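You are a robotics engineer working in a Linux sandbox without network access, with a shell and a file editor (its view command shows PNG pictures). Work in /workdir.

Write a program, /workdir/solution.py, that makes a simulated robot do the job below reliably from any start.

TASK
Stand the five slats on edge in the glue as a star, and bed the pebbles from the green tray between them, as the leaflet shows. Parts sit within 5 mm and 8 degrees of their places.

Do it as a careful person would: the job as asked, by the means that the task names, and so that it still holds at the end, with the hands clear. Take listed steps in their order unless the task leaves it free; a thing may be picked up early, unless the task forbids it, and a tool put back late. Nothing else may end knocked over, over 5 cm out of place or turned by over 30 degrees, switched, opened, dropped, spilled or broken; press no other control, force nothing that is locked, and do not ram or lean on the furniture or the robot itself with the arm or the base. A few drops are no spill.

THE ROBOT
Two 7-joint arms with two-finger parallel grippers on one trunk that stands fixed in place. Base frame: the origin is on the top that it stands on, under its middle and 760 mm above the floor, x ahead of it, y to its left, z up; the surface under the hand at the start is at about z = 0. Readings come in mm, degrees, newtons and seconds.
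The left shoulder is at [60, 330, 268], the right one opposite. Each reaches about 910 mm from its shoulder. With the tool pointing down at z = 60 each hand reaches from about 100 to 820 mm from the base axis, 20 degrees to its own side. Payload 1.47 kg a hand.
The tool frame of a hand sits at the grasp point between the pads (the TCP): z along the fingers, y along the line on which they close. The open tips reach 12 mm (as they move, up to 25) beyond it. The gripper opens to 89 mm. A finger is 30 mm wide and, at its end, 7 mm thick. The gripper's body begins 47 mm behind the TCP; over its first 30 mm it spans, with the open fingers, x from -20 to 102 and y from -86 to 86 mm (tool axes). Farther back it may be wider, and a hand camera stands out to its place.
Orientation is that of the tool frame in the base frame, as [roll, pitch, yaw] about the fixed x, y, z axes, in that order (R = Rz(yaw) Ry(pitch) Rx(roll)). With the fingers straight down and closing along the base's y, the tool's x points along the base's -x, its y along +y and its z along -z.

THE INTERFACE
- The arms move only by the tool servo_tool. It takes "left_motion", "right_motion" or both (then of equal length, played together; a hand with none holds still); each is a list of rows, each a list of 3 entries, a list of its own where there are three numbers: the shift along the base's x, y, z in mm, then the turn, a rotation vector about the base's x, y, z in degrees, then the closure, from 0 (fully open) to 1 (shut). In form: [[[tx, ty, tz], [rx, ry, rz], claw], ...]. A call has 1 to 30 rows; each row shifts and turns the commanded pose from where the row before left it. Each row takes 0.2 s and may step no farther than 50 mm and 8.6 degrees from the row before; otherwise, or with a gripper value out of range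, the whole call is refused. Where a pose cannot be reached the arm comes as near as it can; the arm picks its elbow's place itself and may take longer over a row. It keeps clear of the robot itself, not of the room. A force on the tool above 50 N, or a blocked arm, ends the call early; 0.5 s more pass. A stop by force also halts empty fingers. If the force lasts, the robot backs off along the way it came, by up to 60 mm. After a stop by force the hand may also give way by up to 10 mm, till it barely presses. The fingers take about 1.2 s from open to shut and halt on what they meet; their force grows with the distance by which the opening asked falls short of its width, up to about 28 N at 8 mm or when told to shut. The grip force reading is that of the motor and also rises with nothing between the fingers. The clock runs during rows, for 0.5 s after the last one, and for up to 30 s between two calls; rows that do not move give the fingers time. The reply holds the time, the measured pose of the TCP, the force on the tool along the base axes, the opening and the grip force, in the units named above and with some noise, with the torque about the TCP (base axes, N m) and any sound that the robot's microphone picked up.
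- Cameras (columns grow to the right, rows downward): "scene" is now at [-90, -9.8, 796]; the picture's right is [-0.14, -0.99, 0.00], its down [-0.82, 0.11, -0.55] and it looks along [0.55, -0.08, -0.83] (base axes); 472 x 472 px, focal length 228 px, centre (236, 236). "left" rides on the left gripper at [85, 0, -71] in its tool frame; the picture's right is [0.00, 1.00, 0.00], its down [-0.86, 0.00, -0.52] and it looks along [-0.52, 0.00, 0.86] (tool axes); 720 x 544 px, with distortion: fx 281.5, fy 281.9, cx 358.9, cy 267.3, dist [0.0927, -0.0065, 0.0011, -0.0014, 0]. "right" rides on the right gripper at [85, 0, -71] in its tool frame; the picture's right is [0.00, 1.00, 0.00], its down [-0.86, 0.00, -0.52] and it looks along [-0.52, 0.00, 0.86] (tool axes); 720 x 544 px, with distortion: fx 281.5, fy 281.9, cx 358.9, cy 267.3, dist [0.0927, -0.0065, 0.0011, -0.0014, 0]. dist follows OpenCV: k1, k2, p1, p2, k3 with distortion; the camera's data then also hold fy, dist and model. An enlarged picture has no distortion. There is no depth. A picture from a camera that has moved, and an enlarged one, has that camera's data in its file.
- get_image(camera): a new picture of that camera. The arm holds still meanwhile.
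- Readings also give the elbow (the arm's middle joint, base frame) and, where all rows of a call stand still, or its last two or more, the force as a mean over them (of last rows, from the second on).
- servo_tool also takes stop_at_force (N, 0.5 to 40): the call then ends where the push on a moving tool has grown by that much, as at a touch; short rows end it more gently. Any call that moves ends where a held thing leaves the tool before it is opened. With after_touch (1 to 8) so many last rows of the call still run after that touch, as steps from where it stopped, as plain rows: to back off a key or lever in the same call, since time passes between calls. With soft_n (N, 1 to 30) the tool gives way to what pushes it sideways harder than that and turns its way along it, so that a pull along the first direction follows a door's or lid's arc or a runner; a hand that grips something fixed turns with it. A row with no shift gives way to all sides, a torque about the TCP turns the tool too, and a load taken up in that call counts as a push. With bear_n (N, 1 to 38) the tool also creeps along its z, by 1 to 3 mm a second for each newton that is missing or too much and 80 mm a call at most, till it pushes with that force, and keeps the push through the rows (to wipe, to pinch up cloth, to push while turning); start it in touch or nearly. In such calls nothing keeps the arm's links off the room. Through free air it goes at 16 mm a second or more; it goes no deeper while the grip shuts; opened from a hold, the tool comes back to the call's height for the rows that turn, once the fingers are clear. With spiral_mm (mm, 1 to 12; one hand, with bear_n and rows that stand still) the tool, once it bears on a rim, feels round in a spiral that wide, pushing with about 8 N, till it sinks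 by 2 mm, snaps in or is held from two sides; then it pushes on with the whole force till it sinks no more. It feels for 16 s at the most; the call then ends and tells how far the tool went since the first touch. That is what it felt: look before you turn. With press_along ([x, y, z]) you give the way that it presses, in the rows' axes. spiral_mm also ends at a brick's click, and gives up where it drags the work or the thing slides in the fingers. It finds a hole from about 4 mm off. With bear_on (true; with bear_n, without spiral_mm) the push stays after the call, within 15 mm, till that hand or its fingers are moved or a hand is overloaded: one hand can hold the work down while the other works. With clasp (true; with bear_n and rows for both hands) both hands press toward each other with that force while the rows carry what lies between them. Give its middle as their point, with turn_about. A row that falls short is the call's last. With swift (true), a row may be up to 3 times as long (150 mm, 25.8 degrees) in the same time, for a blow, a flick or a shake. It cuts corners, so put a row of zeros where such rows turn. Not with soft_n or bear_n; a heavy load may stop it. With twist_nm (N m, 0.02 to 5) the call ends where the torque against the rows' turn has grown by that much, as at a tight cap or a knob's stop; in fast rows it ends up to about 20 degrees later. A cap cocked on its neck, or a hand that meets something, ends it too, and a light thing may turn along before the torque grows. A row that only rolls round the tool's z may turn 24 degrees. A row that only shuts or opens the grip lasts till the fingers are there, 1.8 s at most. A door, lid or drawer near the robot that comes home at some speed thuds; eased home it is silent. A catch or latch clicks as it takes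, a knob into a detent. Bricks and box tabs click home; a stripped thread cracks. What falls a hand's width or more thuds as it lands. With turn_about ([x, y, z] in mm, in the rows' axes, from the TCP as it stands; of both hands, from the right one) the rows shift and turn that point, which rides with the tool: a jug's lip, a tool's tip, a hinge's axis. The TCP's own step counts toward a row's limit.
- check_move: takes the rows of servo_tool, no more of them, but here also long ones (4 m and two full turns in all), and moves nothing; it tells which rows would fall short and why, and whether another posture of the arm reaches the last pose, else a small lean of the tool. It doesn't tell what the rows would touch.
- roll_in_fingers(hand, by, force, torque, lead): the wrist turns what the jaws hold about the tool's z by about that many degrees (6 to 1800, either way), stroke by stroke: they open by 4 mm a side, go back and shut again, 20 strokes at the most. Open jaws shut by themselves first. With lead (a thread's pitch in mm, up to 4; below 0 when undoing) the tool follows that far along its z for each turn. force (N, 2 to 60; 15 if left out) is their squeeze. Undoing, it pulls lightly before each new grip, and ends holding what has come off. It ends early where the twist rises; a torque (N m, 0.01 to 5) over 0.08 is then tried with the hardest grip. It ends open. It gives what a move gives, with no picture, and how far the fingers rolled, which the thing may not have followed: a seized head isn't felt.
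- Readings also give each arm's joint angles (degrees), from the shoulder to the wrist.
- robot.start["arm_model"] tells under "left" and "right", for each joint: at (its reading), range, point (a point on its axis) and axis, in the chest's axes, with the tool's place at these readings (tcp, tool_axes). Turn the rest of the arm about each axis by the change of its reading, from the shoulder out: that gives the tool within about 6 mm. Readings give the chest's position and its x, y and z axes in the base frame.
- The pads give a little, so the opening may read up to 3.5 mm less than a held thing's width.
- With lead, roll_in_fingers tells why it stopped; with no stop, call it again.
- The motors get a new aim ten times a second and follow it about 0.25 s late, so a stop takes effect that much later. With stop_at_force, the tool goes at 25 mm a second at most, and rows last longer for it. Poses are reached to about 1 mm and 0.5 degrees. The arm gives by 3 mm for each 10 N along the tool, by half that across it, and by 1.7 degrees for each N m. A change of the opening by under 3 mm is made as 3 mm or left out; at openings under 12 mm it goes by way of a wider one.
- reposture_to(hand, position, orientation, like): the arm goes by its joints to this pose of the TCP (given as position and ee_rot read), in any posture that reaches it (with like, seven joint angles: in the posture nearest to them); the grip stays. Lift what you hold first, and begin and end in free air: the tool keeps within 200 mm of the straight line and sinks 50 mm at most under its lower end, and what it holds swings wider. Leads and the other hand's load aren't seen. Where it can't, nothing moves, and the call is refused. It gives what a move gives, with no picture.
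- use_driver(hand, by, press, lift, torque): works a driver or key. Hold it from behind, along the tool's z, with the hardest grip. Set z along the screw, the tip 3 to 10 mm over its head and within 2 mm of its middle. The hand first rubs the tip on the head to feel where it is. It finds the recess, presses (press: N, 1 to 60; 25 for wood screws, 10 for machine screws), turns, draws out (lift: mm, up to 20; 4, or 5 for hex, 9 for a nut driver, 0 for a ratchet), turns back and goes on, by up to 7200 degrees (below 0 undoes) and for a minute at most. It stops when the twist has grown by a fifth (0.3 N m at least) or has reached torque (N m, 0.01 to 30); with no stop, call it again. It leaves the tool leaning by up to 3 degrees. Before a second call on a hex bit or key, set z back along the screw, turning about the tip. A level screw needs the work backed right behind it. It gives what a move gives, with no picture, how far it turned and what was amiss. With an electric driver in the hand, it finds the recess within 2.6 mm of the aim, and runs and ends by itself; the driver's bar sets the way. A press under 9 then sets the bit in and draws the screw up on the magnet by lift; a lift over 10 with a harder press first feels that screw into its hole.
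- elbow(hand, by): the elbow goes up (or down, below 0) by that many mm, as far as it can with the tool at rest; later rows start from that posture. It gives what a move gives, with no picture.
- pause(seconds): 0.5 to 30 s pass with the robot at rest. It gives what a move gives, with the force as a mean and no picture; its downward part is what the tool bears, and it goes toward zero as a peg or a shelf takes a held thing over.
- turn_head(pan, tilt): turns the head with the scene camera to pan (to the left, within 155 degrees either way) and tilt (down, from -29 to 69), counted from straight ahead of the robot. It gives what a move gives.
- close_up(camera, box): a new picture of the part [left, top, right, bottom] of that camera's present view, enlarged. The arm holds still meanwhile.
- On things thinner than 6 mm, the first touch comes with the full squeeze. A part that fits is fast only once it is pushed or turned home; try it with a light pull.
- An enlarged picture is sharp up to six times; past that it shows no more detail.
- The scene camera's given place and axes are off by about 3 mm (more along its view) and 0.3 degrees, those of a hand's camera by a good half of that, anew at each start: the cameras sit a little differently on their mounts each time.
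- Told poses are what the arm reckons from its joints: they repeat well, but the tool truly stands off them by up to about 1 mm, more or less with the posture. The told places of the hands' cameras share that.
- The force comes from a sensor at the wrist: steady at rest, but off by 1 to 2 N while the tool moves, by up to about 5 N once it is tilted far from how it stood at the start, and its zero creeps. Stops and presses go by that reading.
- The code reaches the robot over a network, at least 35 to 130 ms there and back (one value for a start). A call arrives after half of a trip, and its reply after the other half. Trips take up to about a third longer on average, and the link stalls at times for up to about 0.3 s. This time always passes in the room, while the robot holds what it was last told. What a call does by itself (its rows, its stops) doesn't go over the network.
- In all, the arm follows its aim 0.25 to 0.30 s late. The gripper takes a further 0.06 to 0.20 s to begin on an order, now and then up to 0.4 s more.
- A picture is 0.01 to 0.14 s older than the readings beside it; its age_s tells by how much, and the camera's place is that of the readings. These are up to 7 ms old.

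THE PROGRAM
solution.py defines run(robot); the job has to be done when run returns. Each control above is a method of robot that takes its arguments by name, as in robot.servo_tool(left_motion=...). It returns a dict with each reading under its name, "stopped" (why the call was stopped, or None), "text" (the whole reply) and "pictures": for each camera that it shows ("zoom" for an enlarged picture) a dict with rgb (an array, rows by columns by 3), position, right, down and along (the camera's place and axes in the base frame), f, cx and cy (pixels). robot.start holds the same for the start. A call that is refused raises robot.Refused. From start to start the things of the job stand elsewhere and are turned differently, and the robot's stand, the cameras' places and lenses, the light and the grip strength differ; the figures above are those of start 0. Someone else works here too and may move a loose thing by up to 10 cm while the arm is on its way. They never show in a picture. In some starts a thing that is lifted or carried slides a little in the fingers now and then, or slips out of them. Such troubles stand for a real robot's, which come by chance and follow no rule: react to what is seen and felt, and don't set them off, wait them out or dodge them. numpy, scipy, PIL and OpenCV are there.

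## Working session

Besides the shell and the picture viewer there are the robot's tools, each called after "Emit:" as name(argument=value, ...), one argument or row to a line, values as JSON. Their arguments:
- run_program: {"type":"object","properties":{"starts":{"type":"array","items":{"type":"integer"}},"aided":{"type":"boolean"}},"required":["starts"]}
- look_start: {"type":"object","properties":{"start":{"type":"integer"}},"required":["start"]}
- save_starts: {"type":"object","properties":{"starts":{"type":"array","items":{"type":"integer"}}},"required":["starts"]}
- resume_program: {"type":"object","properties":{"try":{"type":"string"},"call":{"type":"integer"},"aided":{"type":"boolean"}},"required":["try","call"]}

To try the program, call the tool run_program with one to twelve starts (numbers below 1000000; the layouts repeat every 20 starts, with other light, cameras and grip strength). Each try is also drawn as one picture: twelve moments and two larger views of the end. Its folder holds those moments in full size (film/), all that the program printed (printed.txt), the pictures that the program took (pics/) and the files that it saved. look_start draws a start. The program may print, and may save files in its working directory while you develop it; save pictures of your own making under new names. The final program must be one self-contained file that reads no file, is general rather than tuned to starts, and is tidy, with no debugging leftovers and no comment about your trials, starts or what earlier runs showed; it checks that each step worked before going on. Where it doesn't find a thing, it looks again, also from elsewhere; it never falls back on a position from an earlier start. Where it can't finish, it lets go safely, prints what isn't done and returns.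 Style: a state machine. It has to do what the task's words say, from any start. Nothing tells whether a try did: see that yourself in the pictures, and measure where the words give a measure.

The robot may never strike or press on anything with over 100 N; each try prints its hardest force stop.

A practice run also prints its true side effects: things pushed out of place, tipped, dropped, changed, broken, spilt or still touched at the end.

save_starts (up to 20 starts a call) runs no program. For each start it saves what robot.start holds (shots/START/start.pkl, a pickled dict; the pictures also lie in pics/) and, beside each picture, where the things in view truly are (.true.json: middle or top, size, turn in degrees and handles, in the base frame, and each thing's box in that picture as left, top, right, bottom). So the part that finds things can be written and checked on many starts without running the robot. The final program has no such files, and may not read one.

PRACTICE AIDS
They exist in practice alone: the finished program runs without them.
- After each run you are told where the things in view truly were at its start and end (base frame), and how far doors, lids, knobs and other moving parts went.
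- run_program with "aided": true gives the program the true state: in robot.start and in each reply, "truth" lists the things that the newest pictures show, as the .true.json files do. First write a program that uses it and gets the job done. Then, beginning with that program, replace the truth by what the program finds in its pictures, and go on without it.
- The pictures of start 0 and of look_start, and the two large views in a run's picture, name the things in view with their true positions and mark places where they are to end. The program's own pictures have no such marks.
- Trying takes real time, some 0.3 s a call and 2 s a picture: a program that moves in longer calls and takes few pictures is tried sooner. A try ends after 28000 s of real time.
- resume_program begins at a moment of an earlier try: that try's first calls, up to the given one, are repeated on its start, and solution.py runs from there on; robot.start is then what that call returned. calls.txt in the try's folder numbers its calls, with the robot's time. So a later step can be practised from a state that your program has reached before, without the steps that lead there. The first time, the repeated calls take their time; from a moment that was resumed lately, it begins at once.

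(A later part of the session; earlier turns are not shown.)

```bash
cd /workdir && sed -n 330,760p core.py
```

```text
def slat_edges(slat, view):
    return box_edges(np.tile(slat.half, 2), slat.floor + slat.height, slat.floor,
                     to_frame(slat.pose, view.position[:2]), (7, 20))


def edge_fits(view, edges, measure, pose, offsets, width):
    """How well each edge point would fit, were it moved out by these offsets."""
    return measure(*(view.colours(at_height(to_world(
        pose, edges[:, None, :2] + (offsets + side * width)[:, None] * edges[:, None, 2:4]), z[:, None]))
        for side, z in ((-1, edges[:, 4]), (1, edges[:, 5]))))


def fit_edges(view, edges, measure, pose, reach, turn):
    """The pose near this one at which the edges fit best, and how well each point does."""
    cube = np.stack(np.meshgrid(*[np.linspace(-1, 1, 15)] * 3, indexing="ij"), -1).reshape(-1, 3)
    levers = np.vstack([edges[:, 2:4].T, np.radians(edges[:, 0] * edges[:, 3] - edges[:, 1] * edges[:, 2])])
    for span in (reach, reach, 0.8):
        moves = cube * (span, span, turn * span / reach)
        steps = np.rint(moves @ levers / 0.1).astype(int)
        offsets = np.arange(steps.min(), steps.max() + 1) * 0.1
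        table = edge_fits(view, edges, measure, pose, offsets, max(0.5, span / 6))
        fits = table[np.arange(len(edges)), steps - steps.min()].mean(-1)
        pose = compose(pose, moves[fits >= fits.max() - 0.003].mean(0))
    return pose, edge_fits(view, edges, measure, pose, np.zeros(1), 1.0)[:, 0]


def side_fits(edges, fits):
    return np.array([fits[edges[:, 2:4] @ heading(90.0 * k) > 0.5].mean() for k in range(4)])


def fit_board(view, pose):
    """The board's pose near this one, or None."""
    edges = board_edges()
    pose, fits = fit_edges(view, edges, glue_edge, pose, 6.0, 3.0)
    sides = side_fits(edges, fits)
    return pose if min(sides) > 0.18 and np.mean(sides) > 0.45 else None


def find_board(view, centre, half):
    """The board's rough pose in this region, or None: a white patch with a thin dark line round it."""
    best, step = (0.4, None), 2.0
    reach = np.hypot(*half) + 125
    for yaw in np.arange(-60.0, 61.0, 2.0):
        points = grid(centre, (reach, reach), step, yaw)
        shade = brightness(view.colours(at_height(points, GLUE_Z)))
        sides = []
        for axis, (across, along) in enumerate(((97, 75), (76, 95))):
            dip = np.minimum(*(np.roll(shade, k, axis) for k in (-3, 3))) - shade
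            dip = np.tanh(ndimage.maximum_filter1d(dip, 3, axis).clip(0) / 0.06) * (shade > -0.8)
            dip = ndimage.uniform_filter1d(dip, int(2 * along / step) - 4, 1 - axis)
            sides += [np.roll(dip, side * round(across / step), axis) for side in (1, -1)]
        white = ndimage.uniform_filter(1.0 * (shade > -0.5), (int(180 / step), int(140 / step)))
        fits = (np.min(sides, 0) + np.mean(sides, 0)) * (white > 0.25) * (box_distance(points - centre, half) < 0)
        if fits.max() > best[0]:
            best = fits.max(), np.append(points.reshape(-1, 2)[fits.argmax()], yaw)
    return best[1]


def register(view, board, slats):
    """The board's pose as this close view has it, by its edges and its slats, or None."""
    edges = [board_edges()]
    for slat in slats:
        own, pose = slat_edges(slat, view), relative(board, slat.pose)
        edges.append(np.column_stack([to_world(pose, own[:, :2]), -turned(own[:, 2:4], pose[2]), own[:, 5], own[:, 4]]))
    edges = np.vstack(edges)
    edges = edges[view.sees(at_height(to_world(board, edges[:, :2]), edges[:, 4]))]
    if len(edges) < 20:
        return board
    pose, fits = fit_edges(view, edges, glue_edge, board, 3.0, 0.6)
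    return pose if fits.mean() > 0.25 and apart(pose, board) < 4 else None


def distinct(parts):
    """The parts without those that overlap one that fits better."""
    kept = []
    for part in sorted(parts, key=lambda part: -part.fit):
        if all(part.gap(other) > -3 or part.kind == other.kind == "slat" and part.error(other.pose)[1] > 25
               for other in kept):
            kept.append(part)
    return kept


def fit_slat(view, slat, reach):
    """The slat, moved to where its edges fit best."""
    edges = slat_edges(slat, view)
    pose, fits = fit_edges(view, edges, slat_edge, slat.pose, reach, reach * 0.7)
    sides = side_fits(edges, fits)
    return replace(slat, pose=pose, exact=True, fit=min(sides.mean(), sides.min() + 0.4))


def find_slats(view, centre, half, floor_at, expected=(), least=0.62):
    """The slats in this region, on edge or flat."""
    slats = [seen for slat in expected if (seen := fit_slat(view, slat, 4.0)).fit > 0.5]
    points = grid(centre, np.add(half, 60), 2.0)
    lifted = at_height(points, GLUE_Z + SLAT_HEIGHT - 4)
    painted = (paint(view.colours(lifted)) * view.sees(lifted)).astype(np.float32)
    for slat in slats:
        painted[slat.distance(points) < 3] = 0
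    cell = grid((0, 0), (60, 60), 2.0)
    yaws = np.arange(0.0, 180.0, 3.0)
    fits = []
    for yaw in yaws:
        u, v = np.abs(np.moveaxis(turned(cell, -yaw), -1, 0))
        middle, flanks = ((u < 52) & (np.abs(v - shift) < 3.5) for shift in (0, 17))
        fits.append(cv2.filter2D(painted, -1, middle / middle.sum() - flanks / flanks.sum()))
    fits = np.array(fits) * (box_distance(points - centre[:2], half) < 0)
    best, turn = fits.max(0), yaws[fits.argmax(0)]
    for _ in range(12):
        i = np.unravel_index(best.argmax(), best.shape)
        if best[i] < 0.3:
            break
        pose = np.append(points[i], turn[i])
        floor = floor_at(view, pose, 45.0)
        slat = max((fit_slat(view, Part("slat", compose(pose, (along, 0, 0)), floor, upright), 8.0)
                    for along in (-14, 0, 14) for upright in (True, False)), key=lambda slat: slat.fit)
        if slat.fit > least:
            slats.append(slat)
            best[slat.distance(points) < 5] = 0
        best[Part("slat", pose, floor).distance(points) < 5] = 0
    return distinct(slats)


def large_patches(points, shown, least):
    """The points of a 1.5 mm grid in those patches of a colour that cover at least this area."""
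    labels = ndimage.label(ndimage.binary_opening(shown, iterations=2))[0]
    return points[(labels > 0) & (np.bincount(labels.ravel())[labels] * 1.5 ** 2 > least)]


def find_rack(view, centre):
    """The outline of as much of the brown rack as shows round this point, as the equations of its sides."""
    points = grid(centre, (110, 110), 1.5)
    lifted = at_height(points, RACK_Z)
    r, g, b = np.moveaxis(ndimage.gaussian_filter(view.colours(lifted), (1, 1, 0)), -1, 0)
    patch = large_patches(points, (r > 1.2 * g + 0.01) & (b < 1.08 * g) & view.sees(lifted), 800)
    return ConvexHull(patch).equations if len(patch) else NO_RACK


def rack_distance(rack, points):
    return (points @ rack[:, :2].T + rack[:, 2]).max(-1)


def find_tray(view, centre, half):
    """The pose of the green tray, or None."""
    points = grid(centre, half, 1.5)
    shades = tints(ndimage.gaussian_filter(view.colours(at_height(points, 12.0)), (1, 1, 0)))
    patch = large_patches(points, shades[..., 2] > 0.13, 10000)
    if not len(patch):
        return None
    middle, size, yaw = cv2.minAreaRect(patch.astype(np.float32))
    if size[0] > size[1]:
        size, yaw = size[::-1], yaw + 90
    return np.append(middle, wrap(yaw, 180)) if np.abs(np.array(size) - 2 * TRAY_HALF).max() < 14 else None


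def rim_strength(view, centre, z, blur):
    """How sharply the colour changes outward from a centre, at ANGLES and RADII, and the colours."""
    colours = view.colours(at_height(centre + heading(ANGLES)[:, None] * RADII[:, None], z))
    sigma = max(blur, 0.9 * np.linalg.norm(view.position - (*centre, z)) / view.focal[0]) / RADIUS_STEP
    change = ndimage.gaussian_filter(tints(colours) * TINT_WEIGHTS, (1.5, sigma, 0), (0, 1, 0),
                                     mode=("wrap", "nearest", "nearest"))
    return np.linalg.norm(change, axis=-1) * sigma, colours


def match_outline(view, outlines, centre, z, stages):
    """Which of the outlines fits best near this point: its index, that of its turn, and its centre."""
    centre, rays = np.array(centre[:2], float), np.arange(0, len(ANGLES), 3)
    for reach, stride, blur in stages:
        gain = np.tanh(rim_strength(view, centre, z, blur)[0] / 0.1).ravel()
        shifts = grid((0, 0), (reach, reach), reach / 6).reshape(-1, 2)
        starts = rays * len(RADII) + 0.5 + (shifts @ heading(ANGLES[rays]).T - RADII[0]) / RADIUS_STEP
        fits = np.array([[gain.take((starts + outline[rays] / RADIUS_STEP).astype(int), mode="clip").mean(-1)
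                          for outline in turns[::stride]] for turns in outlines])
        index, turn, shift = np.unravel_index(fits.argmax(), fits.shape)
        centre = centre + shifts[shift]
    return index, turn * stride, centre


def follow_rim(strength, outline, reach, basis, spread):
    """Bends an outline to the rim near it. Gives the basis' terms, the misses left and the rim's sharpness."""
    found = RADII[0] + RADIUS_STEP * peak(np.where(np.abs(RADII - outline[:, None]) < reach, strength, 0))
    gain = np.tanh(strength[np.arange(len(ANGLES)), np.rint((found - RADII[0]) / RADIUS_STEP).astype(int)] / 0.1)
    weights = gain
    for _ in range(6):
        terms = np.linalg.lstsq(basis * weights[:, None], (found - outline) * weights, rcond=None)[0]
        misses = found - outline - basis @ terms
        weights = gain / np.hypot(1, misses / spread)
    return terms, np.abs(misses), gain


def has_colour(colours, outline, kind):
    return likeness(np.median(colours[:, (RADII > 4) & (RADII < outline.min() - 1)], (0, 1)), kind) > 0.02


def fit_pebble(view, kind, centre, floor):
    """The flat-lying pebble that fits best near this point. Its turn is true only from straight above."""
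    z, rays = floor + PEBBLE_HEIGHT[kind] / 2, heading(ANGLES)
    swell = PEBBLE_HEIGHT[kind] / 2 * rays @ (centre[:2] - view.position[:2]) / (view.position[2] - z)
    outlines = np.hypot(OUTLINES[kind], swell)
    side, turn, centre = match_outline(view, outlines, centre, z, ((4.0, 6, 0.5), (1.2, 3, 0.25), (0.3, 2, 0.12)))
    strength, colours = rim_strength(view, centre, z, 0.1)
    outline = outlines[side, turn]
    slope = (np.roll(outline, 1) - np.roll(outline, -1)) / (2 * ANGLES[1])
    terms, misses, gain = follow_rim(strength, outline, 0.35, np.column_stack([rays, slope, np.ones(len(rays))]), 0.06)
    pose = np.append(centre + terms[:2], wrap(ANGLES[turn] + terms[2]))
    fit = np.percentile(gain, 20) * has_colour(colours, outline, kind)
    return Part(kind, pose, floor, side == 0, np.median(misses) < 0.055, fit)


def trace_pebble(view, kind, centre, floor):
    """A pebble that lies on its side or leans, by the smooth outline that shows round this point."""
    z = floor + 11.0
    index, turn, centre = match_outline(view, OVALS, centre, z, ((4.0, 8, 0.5), (1.2, 4, 0.35)))
    strength, colours = rim_strength(view, centre, z, 0.1)
    outline = OVALS[index, turn]
    basis = np.column_stack([np.ones(len(ANGLES))] + [heading(k * ANGLES) for k in range(1, 5)])
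    for reach in (1.2, 0.7, 0.35):
        terms, _, gain = follow_rim(strength, outline, reach, basis, 0.15)
        outline = np.clip(outline + basis @ terms, 6.0, 17.0)
    turn = (outline + np.roll(outline, len(ANGLES) // 2)).argmax()
    fit = np.percentile(gain, 25) * has_colour(colours, outline, kind)
    return Part(kind, np.append(centre, ANGLES[turn]), floor, fit=fit, traced=np.roll(outline, -turn))


def lies_alone(view, pebble):
    """Whether the ground round a pebble has plain stretches, unlike that in a heap of others."""
    ground = tints(view.colours(at_height(pebble.pose[:2] + 21 * heading(ANGLES), pebble.floor))) * TINT_WEIGHTS
    return np.percentile(np.linalg.norm(ground - np.roll(ground, 7, 0), axis=-1), 40) < 0.13


def ringed(colours):
    """How well an edge runs round each cell of a 1 mm grid, a pebble's radius away, from 0 to 1."""
    slopes, rims = np.stack(np.gradient(brightness(colours)), -1), []
    for way in heading(ANGLES[::10]):
        sharpness = np.tanh(np.abs(slopes @ way) / 0.04)
        rims.append(np.max([np.roll(sharpness, -np.rint(way * r).astype(int), (0, 1)) for r in (9.5, 11, 12.5)], 0))
    return np.percentile(rims, 25, axis=0)


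def find_pebbles(view, centre, half, floor_at, expected=(), slats=(), least=0.55):
    """The pebbles in this region."""
    pebbles = [seen for pebble in expected
               if (seen := fit_pebble(view, pebble.kind, pebble.pose, pebble.floor)).fit > 0.4]
    points = grid(centre, np.add(half, 18), 1.0)
    lifted = at_height(points, 14.0)
    colours = ndimage.gaussian_filter(view.colours(lifted), (1, 1, 0))
    free = np.min([part.distance(points) for part in [*slats, *pebbles]] + [np.full(points.shape[:2], 99.0)], 0)
    usable = view.sees(lifted) & (box_distance(points - centre[:2], half) < 0) & (free > 5)
    radius, rims = np.linalg.norm(grid((0, 0), (18, 18), 1.0), axis=-1), ringed(colours)
    for kind, (size, *_) in PEBBLE_SHAPE.items():
        disc, ring = radius < size - 2, np.abs(radius - size - 4) < 1.5
        like = likeness(colours, kind)
        within, without = (cv2.filter2D(shown, -1, patch / patch.sum())
                           for shown, patch in ((like, disc), (like * (free > 4), ring)))
        fits = usable * (within - np.minimum(without, 1.25 - rims))
        for _ in range(8):
            point = points.reshape(-1, 2)[fits.argmax()]
            if fits.max() < 0.35:
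                break
            pebble = fit_pebble(view, kind, point, floor_at(view, np.append(point, 0.0), 0.0))
            if pebble.fit <= least:
                pebble = trace_pebble(view, kind, point, pebble.floor)
            if (pebble.fit > least and all(pebble.gap(slat) > -4 for slat in slats)
                    and (pebble.floor in (GLUE_Z, TRAY_Z) or lies_alone(view, pebble))):
                pebbles.append(pebble)
            fits[np.linalg.norm(points - point, axis=-1) < 14] = 0
    return [replace(pebble, exact=False) for pebble in distinct(pebbles)]


# ---------------------------------------------------------------- planning

@dataclass
class Grasp:
    pose: np.ndarray  # the tool's plane pose in the part's frame
    width: float
    lift: float  # the fingertips above the part's underside
    gap: float  # each finger's room as it comes down, open
    cost: float


@dataclass
class Move:
    cost: float
    grasp: Grasp
    goal: np.ndarray
    floor: float
    place: Place = None  # None where the part is only set aside
    tipped: bool = False  # let go with the hand leaning


class Surroundings:
    """What the fingers have to keep clear of."""

    def __init__(self, parts, board, rack, tray, mishaps):
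        self.parts, self.board, self.rack, self.tray, self.mishaps = parts, board, rack, tray, mishaps
        self.maps = {}

    def distances(self, points, z):
        """The distance from points at this height to the nearest thing."""
        room = np.full(points.shape[:-1], 50.0)
        middle = points.reshape(-1, 2).mean(0)
        reach = np.linalg.norm(points - middle, axis=-1).max()
        for part in self.parts:
            if part.floor + part.height > z - 1 and part.distance(middle) < reach:
                room = np.minimum(room, part.distance(points))
        if z < GLUE_Z + 0.5:
            room = np.minimum(room, box_distance(to_frame(self.board, points), BOARD_EDGES[2:]))
            room = np.minimum(room, rack_distance(self.rack, points))
        if self.tray is not None and z < 13.5:
            wall = box_distance(to_frame(self.tray, points), TRAY_HALF - 12) - 12 + TRAY_WALL / 2
            room = np.minimum(room, np.abs(wall) - TRAY_WALL / 2)
        return room

    def room(self, points, z):
        """The same for many points close together, read from a map."""
        centre = np.round(points.reshape(-1, 2)[::7].mean(0) / 20) * 20
        if (*centre, z) not in self.maps:
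            self.maps[(*centre, z)] = self.distances(grid(centre, (80, 80), 0.8), z)
        cells = np.moveaxis((points - centre + 80) / 0.8, -1, 0)
        return ndimage.map_coordinates(self.maps[(*centre, z)], cells, order=1, mode="nearest")

    def finger_room(self, tools, openings, z):
        """The fingers' least distance from anything, for each tool pose, with the tips at z."""
        room = []
        for half, inner, outer, rise in ((PLATE_HALF, 0.0, PLATE_THICKNESS, 0.0),
                                         (BAR_HALF, PLATE_THICKNESS, BAR_THICKNESS, 7.5)):
            x = np.r_[np.linspace(-half, half, 9), -half, half, -half, half]
            y = np.r_[[outer] * 9, [inner] * 2, [(inner + outer) / 2] * 2] + np.asarray(openings)[..., None] / 2
            y = np.concatenate([y, -y], -1)
            points = np.stack([np.broadcast_to(np.tile(x, 2), y.shape), y], -1)
            room.append(self.room(to_world(tools[..., None, :], points), z + rise).min(-1))
        return np.minimum(*room)

    def hand_fits(self, tools):
        """Whether the hand keeps off the tall things at the back and beside the tray's right edge."""
        corners = to_world(tools[..., None, :], HAND_CORNERS)
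        fits = corners[..., 0].max(-1) < BACK_LIMIT
        if self.tray is not None:
            beyond = -TRAY_HALF[1] - to_frame(self.tray, corners)[..., 1]
            fits &= (beyond < np.where(np.abs(HAND_CORNERS[:, 1]) > 60, 0, 35)).all(-1)
        return fits

    def distrust(self, tools):
        """A cost for tool poses like those at which something went wrong."""
        return sum(2.0 * (np.linalg.norm(tools[:, :2] - tool[:2], axis=-1) < 6)
                   * (np.abs(wrap(tools[:, 2] - tool[2], 180)) < 12) for tool in self.mishaps)


def pebble_grasps(pebble):
    """Ways to pinch a pebble, from the pads' middles out to their edges, which need less room beside it."""
    outline = heading(ANGLES) * pebble.radii[:, None]
    tangent = np.roll(outline, -2, 0) - np.roll(outline, 2, 0)
    grasps = []
    for angle in np.arange(0.0, 360.0, 5.0):
        along, across = turned(outline, -angle).T
        slopes = turned(tangent, -angle)
        for offset in (0, 4, 7, 10, 12, 14, 15, 16, 17):
            covered = along > offset - PAD_HALF
            ends = np.where(covered, across, -99).argmax(), np.where(covered, across, 99).argmin()
            width = across[ends[0]] - across[ends[1]]
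            skew = abs(np.degrees(np.arctan2(along[ends[0]] - along[ends[1]], width)))
            slope = max(np.degrees(np.arctan2(abs(slopes[k, 1]), abs(slopes[k, 0]))) for k in ends)
            margin = min(along[k] for k in ends) - (offset - PAD_HALF)
            if slope > 16 or skew > 16:
                continue
            cost = (skew / 9) ** 2 + (slope / 9) ** 2 + (max(0.0, 6 - margin) / 5) ** 2 + offset / 40
            point = turned((offset, (across[ends[0]] + across[ends[1]]) / 2), angle)
            grasps += [Grasp(np.append(point, angle + flip), width, 4.5, gap, cost + extra + flip / 1200)
                       for flip in (0, 180) for gap, extra in ((4.0, 0.0), (1.8, 1.5))]
    return grasps


def slat_grasps(slat):
    """Ways to hold a slat on edge by its faces, or a flat one by its edges with room for a second hand."""
    if slat.upright:
        holds = [(offset, flip, lift, abs(offset) / 12 + shallow) for offset in np.arange(-40.0, 41.0, 8.0)
                 for flip in (0, 180) for lift, shallow in ((10.0, 0.0), (15.0, 2.0))]
    else:
        holds = [(offset * side, 90 + 90 * side, 2.0, abs(offset - 32) / 8)
                 for offset in (24.0, 32.0, 40.0, 48.0) for side in (1, -1)]
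    return [Grasp(np.array([offset, 0.0, flip]), 2 * slat.half[1], lift, gap, cost + narrow)
            for offset, flip, lift, cost in holds for gap, narrow in ((6.0, 0.0), (3.0, 1.0))]


def tools_over(pose, grasps):
    poses = np.array([grasp.pose for grasp in grasps])
    return np.column_stack([to_world(pose, poses[:, :2]), pose[2] + poses[:, 2]])


def rate_grasps(arm, grasps, pose, floor, around, openings, wanted, least):
    """What it costs to have the fingers down at a part in this pose, for each grasp."""
    tools, lifts = tools_over(pose, grasps), np.array([grasp.lift for grasp in grasps])
    room = np.zeros(len(grasps))
    for lift in set(lifts):
        room[lifts == lift] = around.finger_room(tools[lifts == lift], openings[lifts == lift], floor + lift)
    costs = arm.strain(tools) + around.distrust(tools) + np.maximum(wanted - room, 0) ** 2 * 1.4 / wanted
    return np.where(around.hand_fits(tools) & (room > least), costs, np.inf)


def usable_grasps(arm, part, around):
    """The grasps with which the fingers get at the part where it lies, with what that costs."""
    grasps = slat_grasps(part) if part.kind == "slat" else pebble_grasps(part)
    openings = np.array([grasp.width + 2 * grasp.gap for grasp in grasps])
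    costs = rate_grasps(arm, grasps, part.pose, part.floor, around, openings, 2.5, -0.3)
    return [replace(grasp, cost=grasp.cost + cost) for grasp, cost in zip(grasps, costs) if cost < np.inf]


def best_move(arm, grasps, goals, floor, around):
    """The cheapest way to set a part down at one of the goals (x, y, yaw, cost), or None."""
    moves = []
    openings = np.array([grasp.width + 2 * RELEASE_GAP for grasp in grasps])
    for goal in np.array(goals) if grasps else ():
        costs = rate_grasps(arm, grasps, goal[:3], floor, around, openings, 1.5, -1.0)
        costs += goal[3] + np.array([grasp.cost for grasp in grasps])
        moves.append(Move(costs.min(), grasps[costs.argmin()], goal[:3], floor))
    return cheapest(moves)


def way_out(arm, slat, around):
    """Where to drag a slat that lies flat on the table, so that the fingers have room on both its sides."""
    grasps, z = slat_grasps(slat), slat.floor + slat.height / 2
    openings = np.array([grasp.width + 2 * grasp.gap for grasp in grasps])
    room = np.minimum(around.distances(slat.outline(), z), 0.0)
    goals = []
    for way in heading(np.r_[around.board[2] + np.arange(0.0, 360.0, 15.0), slat.pose[2], slat.pose[2] + 180]):
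        scrape = 0.0
        for distance in np.arange(5.0, 81.0, 5.0):
            goal = slat.pose + np.append(distance * way, 0.0)
            scrape = max(scrape, (room - around.distances(slat.outline() + distance * way, z)).max())
            if scrape > 5:
                break
```

```bash
cd /workdir && sed -n 760,1130p core.py
```

```text
                break
            cost = rate_grasps(arm, grasps, goal, slat.floor, around, openings, 6.0, -9.0).min()
            sideways = abs(way @ heading(slat.pose[2] + 90))
            goals.append((cost + 2 * scrape + distance / 40 * (1 + 3 * sideways), goal))
    return min(goals, key=lambda goal: goal[0])[1]


def cheapest(moves):
    return min((move for move in moves if move and move.cost < np.inf), key=lambda move: move.cost, default=None)


# ---------------------------------------------------------------- moving

class Trouble(Exception):
    """A step did not go as meant."""


def orientation(yaw, tilt=0.0, roll=0.0):
    return Rotation.from_euler("ZYX", [yaw, tilt, roll], degrees=True).as_matrix() @ DOWN


class Arm:
    """One arm. Its pose is the measured one, with the yaw counted on through the wrist's range."""

    def __init__(self, robot, side):
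        self.robot, self.side = robot, side
        self.sign = 1 if side == "left" else -1
        self.shoulder = np.array([60.0, 330.0 * self.sign, 268.0])
        self.take_reading(robot.start)
        self.asked = self.opening
        self.lens = robot.start["pictures"][side]
        self.camera_bias = self.lens["position"] - (self.pose[:3] + self.rotation @ MOUNT)
        self.mount_error = None
        self.first_posture = robot.start[side + "_joint angles"]
        self.stuck = False
        self.white = np.percentile(self.lens["rgb"].reshape(-1, 3), 90, axis=0)

    @property
    def opening(self):
        return self.reading[self.side + "_opening"]

    def bearing(self, points):
        return np.degrees(np.arctan2(points[..., 1] - self.shoulder[1], points[..., 0] - self.shoulder[0]))

    def strain(self, tools):
        """A cost for tool poses that bring the wrist near the end of its range."""
        return np.maximum(1 - np.abs(wrap(tools[..., 2] - self.bearing(tools))) / 25, 0) * 0.6

    def take_reading(self, reading):
        self.reading = reading
        self.rotation = Rotation.from_euler("xyz", reading[self.side + "_ee_rot"], degrees=True).as_matrix()
        yaw, tilt, roll = Rotation.from_matrix(self.rotation @ DOWN).as_euler("ZYX", degrees=True)
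        position = np.array(reading[self.side + "_position"], float)
        wound = self.bearing(position) + 180 + self.sign * reading[self.side + "_joint angles"][6]
        self.pose = np.append(position, (wound + wrap(yaw - wound), tilt, roll))

    def play(self, steps, opening=None, **limits):
        self.asked = self.asked if opening is None else opening
        claw = float(np.clip(1 - self.asked / FULL_OPENING, 0, 1))
        rows = [[list(map(float, shift)), list(map(float, turn)), claw] for shift, turn in steps]
        self.take_reading(self.robot.servo_tool(**{self.side + "_motion": rows}, **limits))

    def follow(self, poses, opening=None, **limits):
        """Plays one row for each pose. Tells whether the arm went all the way untouched."""
        for first in range(0, len(poses), 30):
            steps, position, rotation = [], self.pose[:3], self.rotation
            for pose in poses[first:first + 30]:
                turn = orientation(*pose[3:]) @ rotation.T
                steps.append((pose[:3] - position, Rotation.from_matrix(turn).as_rotvec(degrees=True)))
                position, rotation = pose[:3], turn @ rotation
            self.play(steps, opening, **limits)
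            askew = np.degrees(Rotation.from_matrix(self.rotation @ rotation.T).magnitude())
            if self.reading["stopped"] or np.linalg.norm(self.pose[:3] - position) > 4 or askew > 2.5:
                return False
        return True

    def line(self, start, end, step):
        count = max(1, int(np.ceil(max(np.linalg.norm(end[:3] - start[:3]) / step,
                                       np.linalg.norm(end[3:] - start[3:]) / 8.0))))
        return list(start + (end - start) * np.arange(1, count + 1)[:, None] / count)

    def travel(self, x, y, z, yaw, tilt=0.0, roll=0.0, opening=None, step=35.0):
        """Goes over to a pose at the greater of both heights, keeping off the back."""
        for _ in range(3):
            bearing = self.bearing(np.array([x, y]))
            wound = self.pose[3] + wrap(yaw - self.pose[3]) - bearing
            end = np.array([x, y, z, bearing + (wound if -12 < wound < 372 else wound % 360), tilt, roll])
            start, over = self.pose.copy(), end.copy()
            start[2] = over[2] = max(self.pose[2], z, CARRY_Z)
            level = self.line(start, over, step)
            for pose in level[:-1]:
                pose[0] = min(pose[0], BACK_LIMIT - turned(HAND_CORNERS, pose[3])[:, 0].max())
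            poses, last = [], self.pose
            for pose in [start, *level, end]:
                if np.abs(pose - last).max() > 0.01:
                    poses += self.line(last, pose, step + 10)
                last = pose
            if self.follow(poses + [end], opening):
                return
            if self.reading["stopped"]:
                break
        self.stuck = not self.reading["stopped"]
        raise Trouble(f"the {self.side} arm did not get there: {self.reading['stopped'] or 'out of reach'}")

    def rise(self, z, step=8.0):
        if z > self.pose[2] and not self.follow(self.line(self.pose, np.r_[self.pose[:2], z, self.pose[3:]], step)):
            raise Trouble(f"the {self.side} arm was stopped as it rose: {self.reading['stopped']}")

    def sink(self, tool, z, step, force):
        """Goes straight down to z at this plane pose. Tells whether it touched something on the way."""
        end = np.array([*tool[:2], z, self.pose[3] + wrap(tool[2] - self.pose[3]), 0.0, 0.0])
        start = np.r_[end[:2], self.pose[2], end[3:]]
        return not self.follow(self.line(self.pose, start, step) + self.line(start, end, step), stop_at_force=force)

    def reach(self, distance, step, **limits):
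        """Goes along the fingers, or back. Tells whether it went all the way untouched."""
        end = self.pose + np.r_[self.rotation[:, 2] * distance, 0, 0, 0]
        return self.follow(self.line(self.pose, end, step) + [end], **limits)

    def grip(self, opening, **limits):
        for _ in range(2):
            self.play([np.zeros((2, 3))], opening, **limits)

    def holds(self):
        return self.asked == 0 and self.opening > 3.5

    def keep_elbow_up(self):
        elbow = (self.reading[self.side + "_elbow"] - self.shoulder)[:2]
        if abs(turned(elbow, -self.bearing(self.pose))[1]) > 70 and self.pose[2] > CARRY_Z - 15:
            self.take_reading(self.robot.elbow(hand=self.side, by=300))

    def view(self, picture):
        view = View(picture, picture["position"], self.white)
        view.position -= self.camera_bias + (0 if self.mount_error is None else self.mount_error @ view.axes)
        return view

    def look(self, centre=None, half=None, z=GLUE_Z, yaw=0.0):
        """A picture from where the hand is: the whole of it, or enlarged on a patch."""
        if centre is None:
            return self.view(self.robot.get_image(camera=self.side)["pictures"][self.side])
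        aim = View(self.lens, self.pose[:3] + self.rotation @ MOUNT, 1.0)
        aim.axes = MOUNT_AXES @ self.rotation.T
        pixels = aim.pixels(at_height(grid(centre, half, min(half) / 4, yaw), z)).reshape(-1, 2)
        size = aim.image.shape[1::-1]
        box = np.r_[np.clip(pixels.min(0), 0, size), np.clip(pixels.max(0) + 1, 0, size)]
        return self.view(self.robot.close_up(camera=self.side, box=[int(v) for v in box])["pictures"]["zoom"])

    def hold_camera(self, point, z, tilt=20.0):
        """Brings the camera straight over a point, from a side where the wrist keeps off the shoulder."""
        def position(yaw):
            return np.append(point[:2], z) - orientation(yaw, tilt) @ MOUNT

        def awkwardness(yaw):
            wrist = position(yaw) - WRIST_LENGTH * orientation(yaw, tilt)[:, 2]
            return abs(yaw - LOOK_YAW) + 9 * max(0.0, 245 - np.linalg.norm(wrist - self.shoulder))

        self.keep_elbow_up()
        yaw = min(np.arange(30.0, 331.0, 30.0), key=awkwardness)
        self.travel(*position(yaw), yaw, tilt, opening=None if self.holds() else FULL_OPENING)

    def calibrate(self, board):
        """Finds how the camera sits on the hand, from the fingertips seen against the glue."""
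        errors = []
        for shift in (50.0, 35.0, 20.0):
            self.travel(board[0] + shift, board[1], CARRY_Z, LOOK_YAW, opening=FULL_OPENING)
            zoom = self.robot.close_up(camera=self.side, box=[180, 220, 540, 400])["pictures"]["zoom"]
            errors.append(fingertips(self.view(zoom)) - TIPS_IN_CAMERA)
        error = np.median(errors, 0)
        if np.linalg.norm(error) > 12:
            raise Trouble(f"the {self.side} camera does not show the fingertips where they belong")
        self.mount_error = error

    def unwind(self):
        """Brings an arm whose joints have run to their ends, or flipped, back to an easy posture."""
        self.stuck = False
        self.follow(self.line(self.pose, np.r_[self.pose[:2], max(self.pose[2], 220.0), self.pose[3:]], 30.0))
        self.take_reading(self.robot.reposture_to(hand=self.side, position=[380.0, 270.0 * self.sign, 290.0],
                                                  orientation=[180.0, 0.0, 180.0], like=self.first_posture))

    def park(self):
        spot = np.array([330.0, 450.0 * self.sign, 270.0])
        if np.linalg.norm(self.pose[:3] - spot) > 10:
            self.travel(*spot, LOOK_YAW, opening=FULL_OPENING)


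# ---------------------------------------------------------------- the job

class State(Enum):
    PREPARE = auto()
    REVIEW = auto()
    FIND = auto()
    PLAN = auto()
    PICK = auto()
    DRAG = auto()
    STAND_UP = auto()
    CARRY = auto()
    SET_DOWN = auto()
    TIP_OVER = auto()
    RECOVER = auto()
    FINISH = auto()
    END = auto()


class Job:
    def __init__(self, robot):
        self.robot = robot
        self.arms = {side: Arm(robot, side) for side in ("left", "right")}
        self.arm = None  # the arm at work
        self.places = [Place(step, kind, np.array(pose))
                       for step, (kind, poses) in enumerate(LEAFLET) for pose in poses]
        self.board = self.tray = None
        self.rack = NO_RACK  # as much of it as showed round the latest slat
        self.on_board, self.off_board = [], []  # the parts in the latest looks
        self.strays = []  # those on the board that are not in a place
        self.open_places = []  # of the step in hand
        self.leads = []  # (kind, point): where a part was lost or set aside
        self.mishaps = []  # tool poses at which the fingers met something or took no hold
        self.part = self.move = self.held_width = None
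        self.doubted = None  # where a part last failed to show between the fingers
        self.balked = False  # the held part has met something where it was to be set aside
        self.prepared = self.inspected = False
        self.picks = self.troubles = 0
        self.misses = 0  # failed picks in a row
        self.tips = 0  # how often a pebble has been tipped since the last one was placed

    def run(self):
        state = State.PREPARE
        while state is not State.END:
            try:
                state = getattr(self, state.name.lower())()
            except (Trouble, self.robot.Refused) as trouble:
                print(f"{state.name}: {trouble}")
                self.troubles += 1
                state = (State.END if state is State.FINISH else
                         State.FINISH if self.troubles > MOST_TROUBLES else State.RECOVER)

    # ---- looking

    @property
    def other_arm(self):
        return self.arms["right" if self.arm.side == "left" else "left"]

    def use(self, side):
        """Puts this arm to work and the other one out of its way. Tells whether that was a change."""
        changed = self.arm is not self.arms[side]
        if changed:
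            self.arm = self.arms[side]
            self.other_arm.park()
        return changed

    def floor_at(self, view, pose, reach):
        """The height that a part rests on. One that reaches out both ways from its middle may bridge a gap."""
        if box_distance(to_frame(self.board, pose[:2]), BOARD_EDGES[:2]) < 0:
            return GLUE_Z
        if self.tray is not None and box_distance(to_frame(self.tray, pose[:2]), TRAY_HALF) < 0:
            return TRAY_Z
        halves = to_world(pose, np.linspace([(0, 0)] * 2, [(reach, 0), (-reach, 0)], 10))
        room = np.minimum(rack_distance(find_rack(view, pose), halves),
                          box_distance(to_frame(self.board, halves), BOARD_EDGES[:2]))
        return RACK_Z if (room.min(0) < 0).all() else TABLE_Z

    def board_guesses(self):
        """Where the board may be: where it was, then as it shows from high up."""
        if self.board is not None:
            yield self.board
        for lookout in ((360, 0), (330, -130), (330, 130), (400, 0)):
            self.arm.hold_camera(lookout, 430.0)
            board = find_board(self.arm.look(), np.array([360.0, lookout[1]]), (130, 200))
            if board is not None:
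                yield board

    def locate_board(self):
        """Measures the board from above and gives that view."""
        for guess in self.board_guesses():
            if self.arm.mount_error is None:
                self.arm.calibrate(guess)
            self.arm.hold_camera(guess, 310.0)
            view = self.arm.look(guess, (125, 125))
            board = fit_board(view, guess)
            if board is not None:
                for part in self.on_board:
                    part.pose = compose(board, relative(self.board, part.pose))
                self.board = board
                return view
        raise Trouble("the glued board is not to be seen")

    def look_closely(self, part):
        """The part as it shows from straight above, or None."""
        if part.kind == "slat":
            self.arm.hold_camera(part.pose, 250.0, tilt=10.0)
            view = self.arm.look(part.pose, (85, 85))
            self.rack = find_rack(view, part.pose)
            seen = find_slats(view, part.pose, (25, 25), self.floor_at, [part] if part.floor == GLUE_Z else [], 0.52)
            return min(seen, key=lambda slat: apart(slat.pose, part.pose), default=None)
        self.arm.hold_camera(part.pose, 205.0, tilt=8.0)
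        view = self.arm.look(part.pose, (22, 22), part.floor + 8)
        seen = fit_pebble(view, part.kind, part.pose, part.floor)
        if not seen.exact:
            seen = trace_pebble(view, part.kind, part.pose, part.floor)
        return seen if seen.fit > (0.2 if seen.exact else 0.5) and apart(seen.pose, part.pose) < 5 else None

    def look_over(self, centre, half):
        self.arm.hold_camera(centre, 130 + 1.5 * max(half))
        return self.arm.look(centre, np.add(half, 20))

    def tray_guesses(self):
        """Where the green tray may be: where it was, then as it shows from high up."""
        if self.tray is not None:
            yield self.tray
        for lookout in ((400, self.board[1] - 250), (350, self.board[1] - 350), (450, self.board[1] - 150)):
            self.arm.hold_camera(lookout, 430.0)
            tray = find_tray(self.arm.look(), lookout, (220, 300))
            if tray is not None:
                yield tray

    def locate_tray(self):
        """Measures the green tray from above and gives that view and its region."""
        for guess in self.tray_guesses():
            half = np.abs(turned(TRAY_HALF * [(1, 1), (1, -1)], guess[2])).max(0)
            view = self.look_over(guess, half)
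            tray = find_tray(view, guess, half + 20)
            if tray is not None:
                self.tray = tray
                return view, tray[:2], half
        raise Trouble("the green tray is not to be seen")

    def stock_views(self, kind):
        """Views, with their regions, in which to look for a part: the likeliest first."""
        for lead in [lead for lead in self.leads if lead[0] == kind]:
            yield self.look_over(lead[1], (110, 110)), lead[1], (110, 110)
            self.leads = [other for other in self.leads if other is not lead]
        if kind == "slat":
            rack = self.board[:2] + (10, 240), (130, 150)
            yield self.look_over(*rack), *rack
        else:
            yield self.locate_tray()
        for shift in ((90, -120), (-90, -120), (90, 90), (-90, 90), (90, 300), (-90, 300), (90, -330), (-90, -330)):
            if abs(shift[1] - 100 * self.arm.sign) < 300:
                region = self.board[:2] + shift, (115, 125)
                yield self.look_over(*region), *region

    def take_stock(self, view):
        """Settles what lies on the board, and what lies in each place."""
        known = self.on_board
        expected = known + [Part(place.kind, compose(self.board, place.pose), GLUE_Z)
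                            for place in self.places if place.tries and place.part is None]
        slats = find_slats(view, self.board, (100, 100), self.floor_at,
                           [part for part in expected if part.kind == "slat"])
        pebbles = find_pebbles(view, self.board, (105, 105), self.floor_at,
                               [part for part in expected if part.kind != "slat"], slats)
        self.on_board = [slat for slat in slats if slat.floor == GLUE_Z]
        for pebble in pebbles:
            seen = next((old for old in known
                         if old.exact and old.kind == pebble.kind and apart(old.pose, pebble.pose) < 1.5), None)
            if seen is None and pebble.floor == GLUE_Z:
                seen = self.look_closely(pebble)
            if seen is not None:
                pose = np.append(pebble.pose[:2], seen.pose[2]) if seen.exact else seen.pose
                self.on_board.append(replace(seen, pose=pose))
        for part in known:
            if all(part.gap(other) > -3 for other in self.on_board):
                seen = self.look_closely(part)
                if seen is not None and seen.floor == GLUE_Z:
                    self.on_board = distinct(self.on_board + [seen])
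        for place in self.places:
            place.judge(self.board, self.on_board)

    # ---- planning

    def surroundings(self, *without):
        parts = [part for part in self.on_board + self.off_board if part not in without]
```

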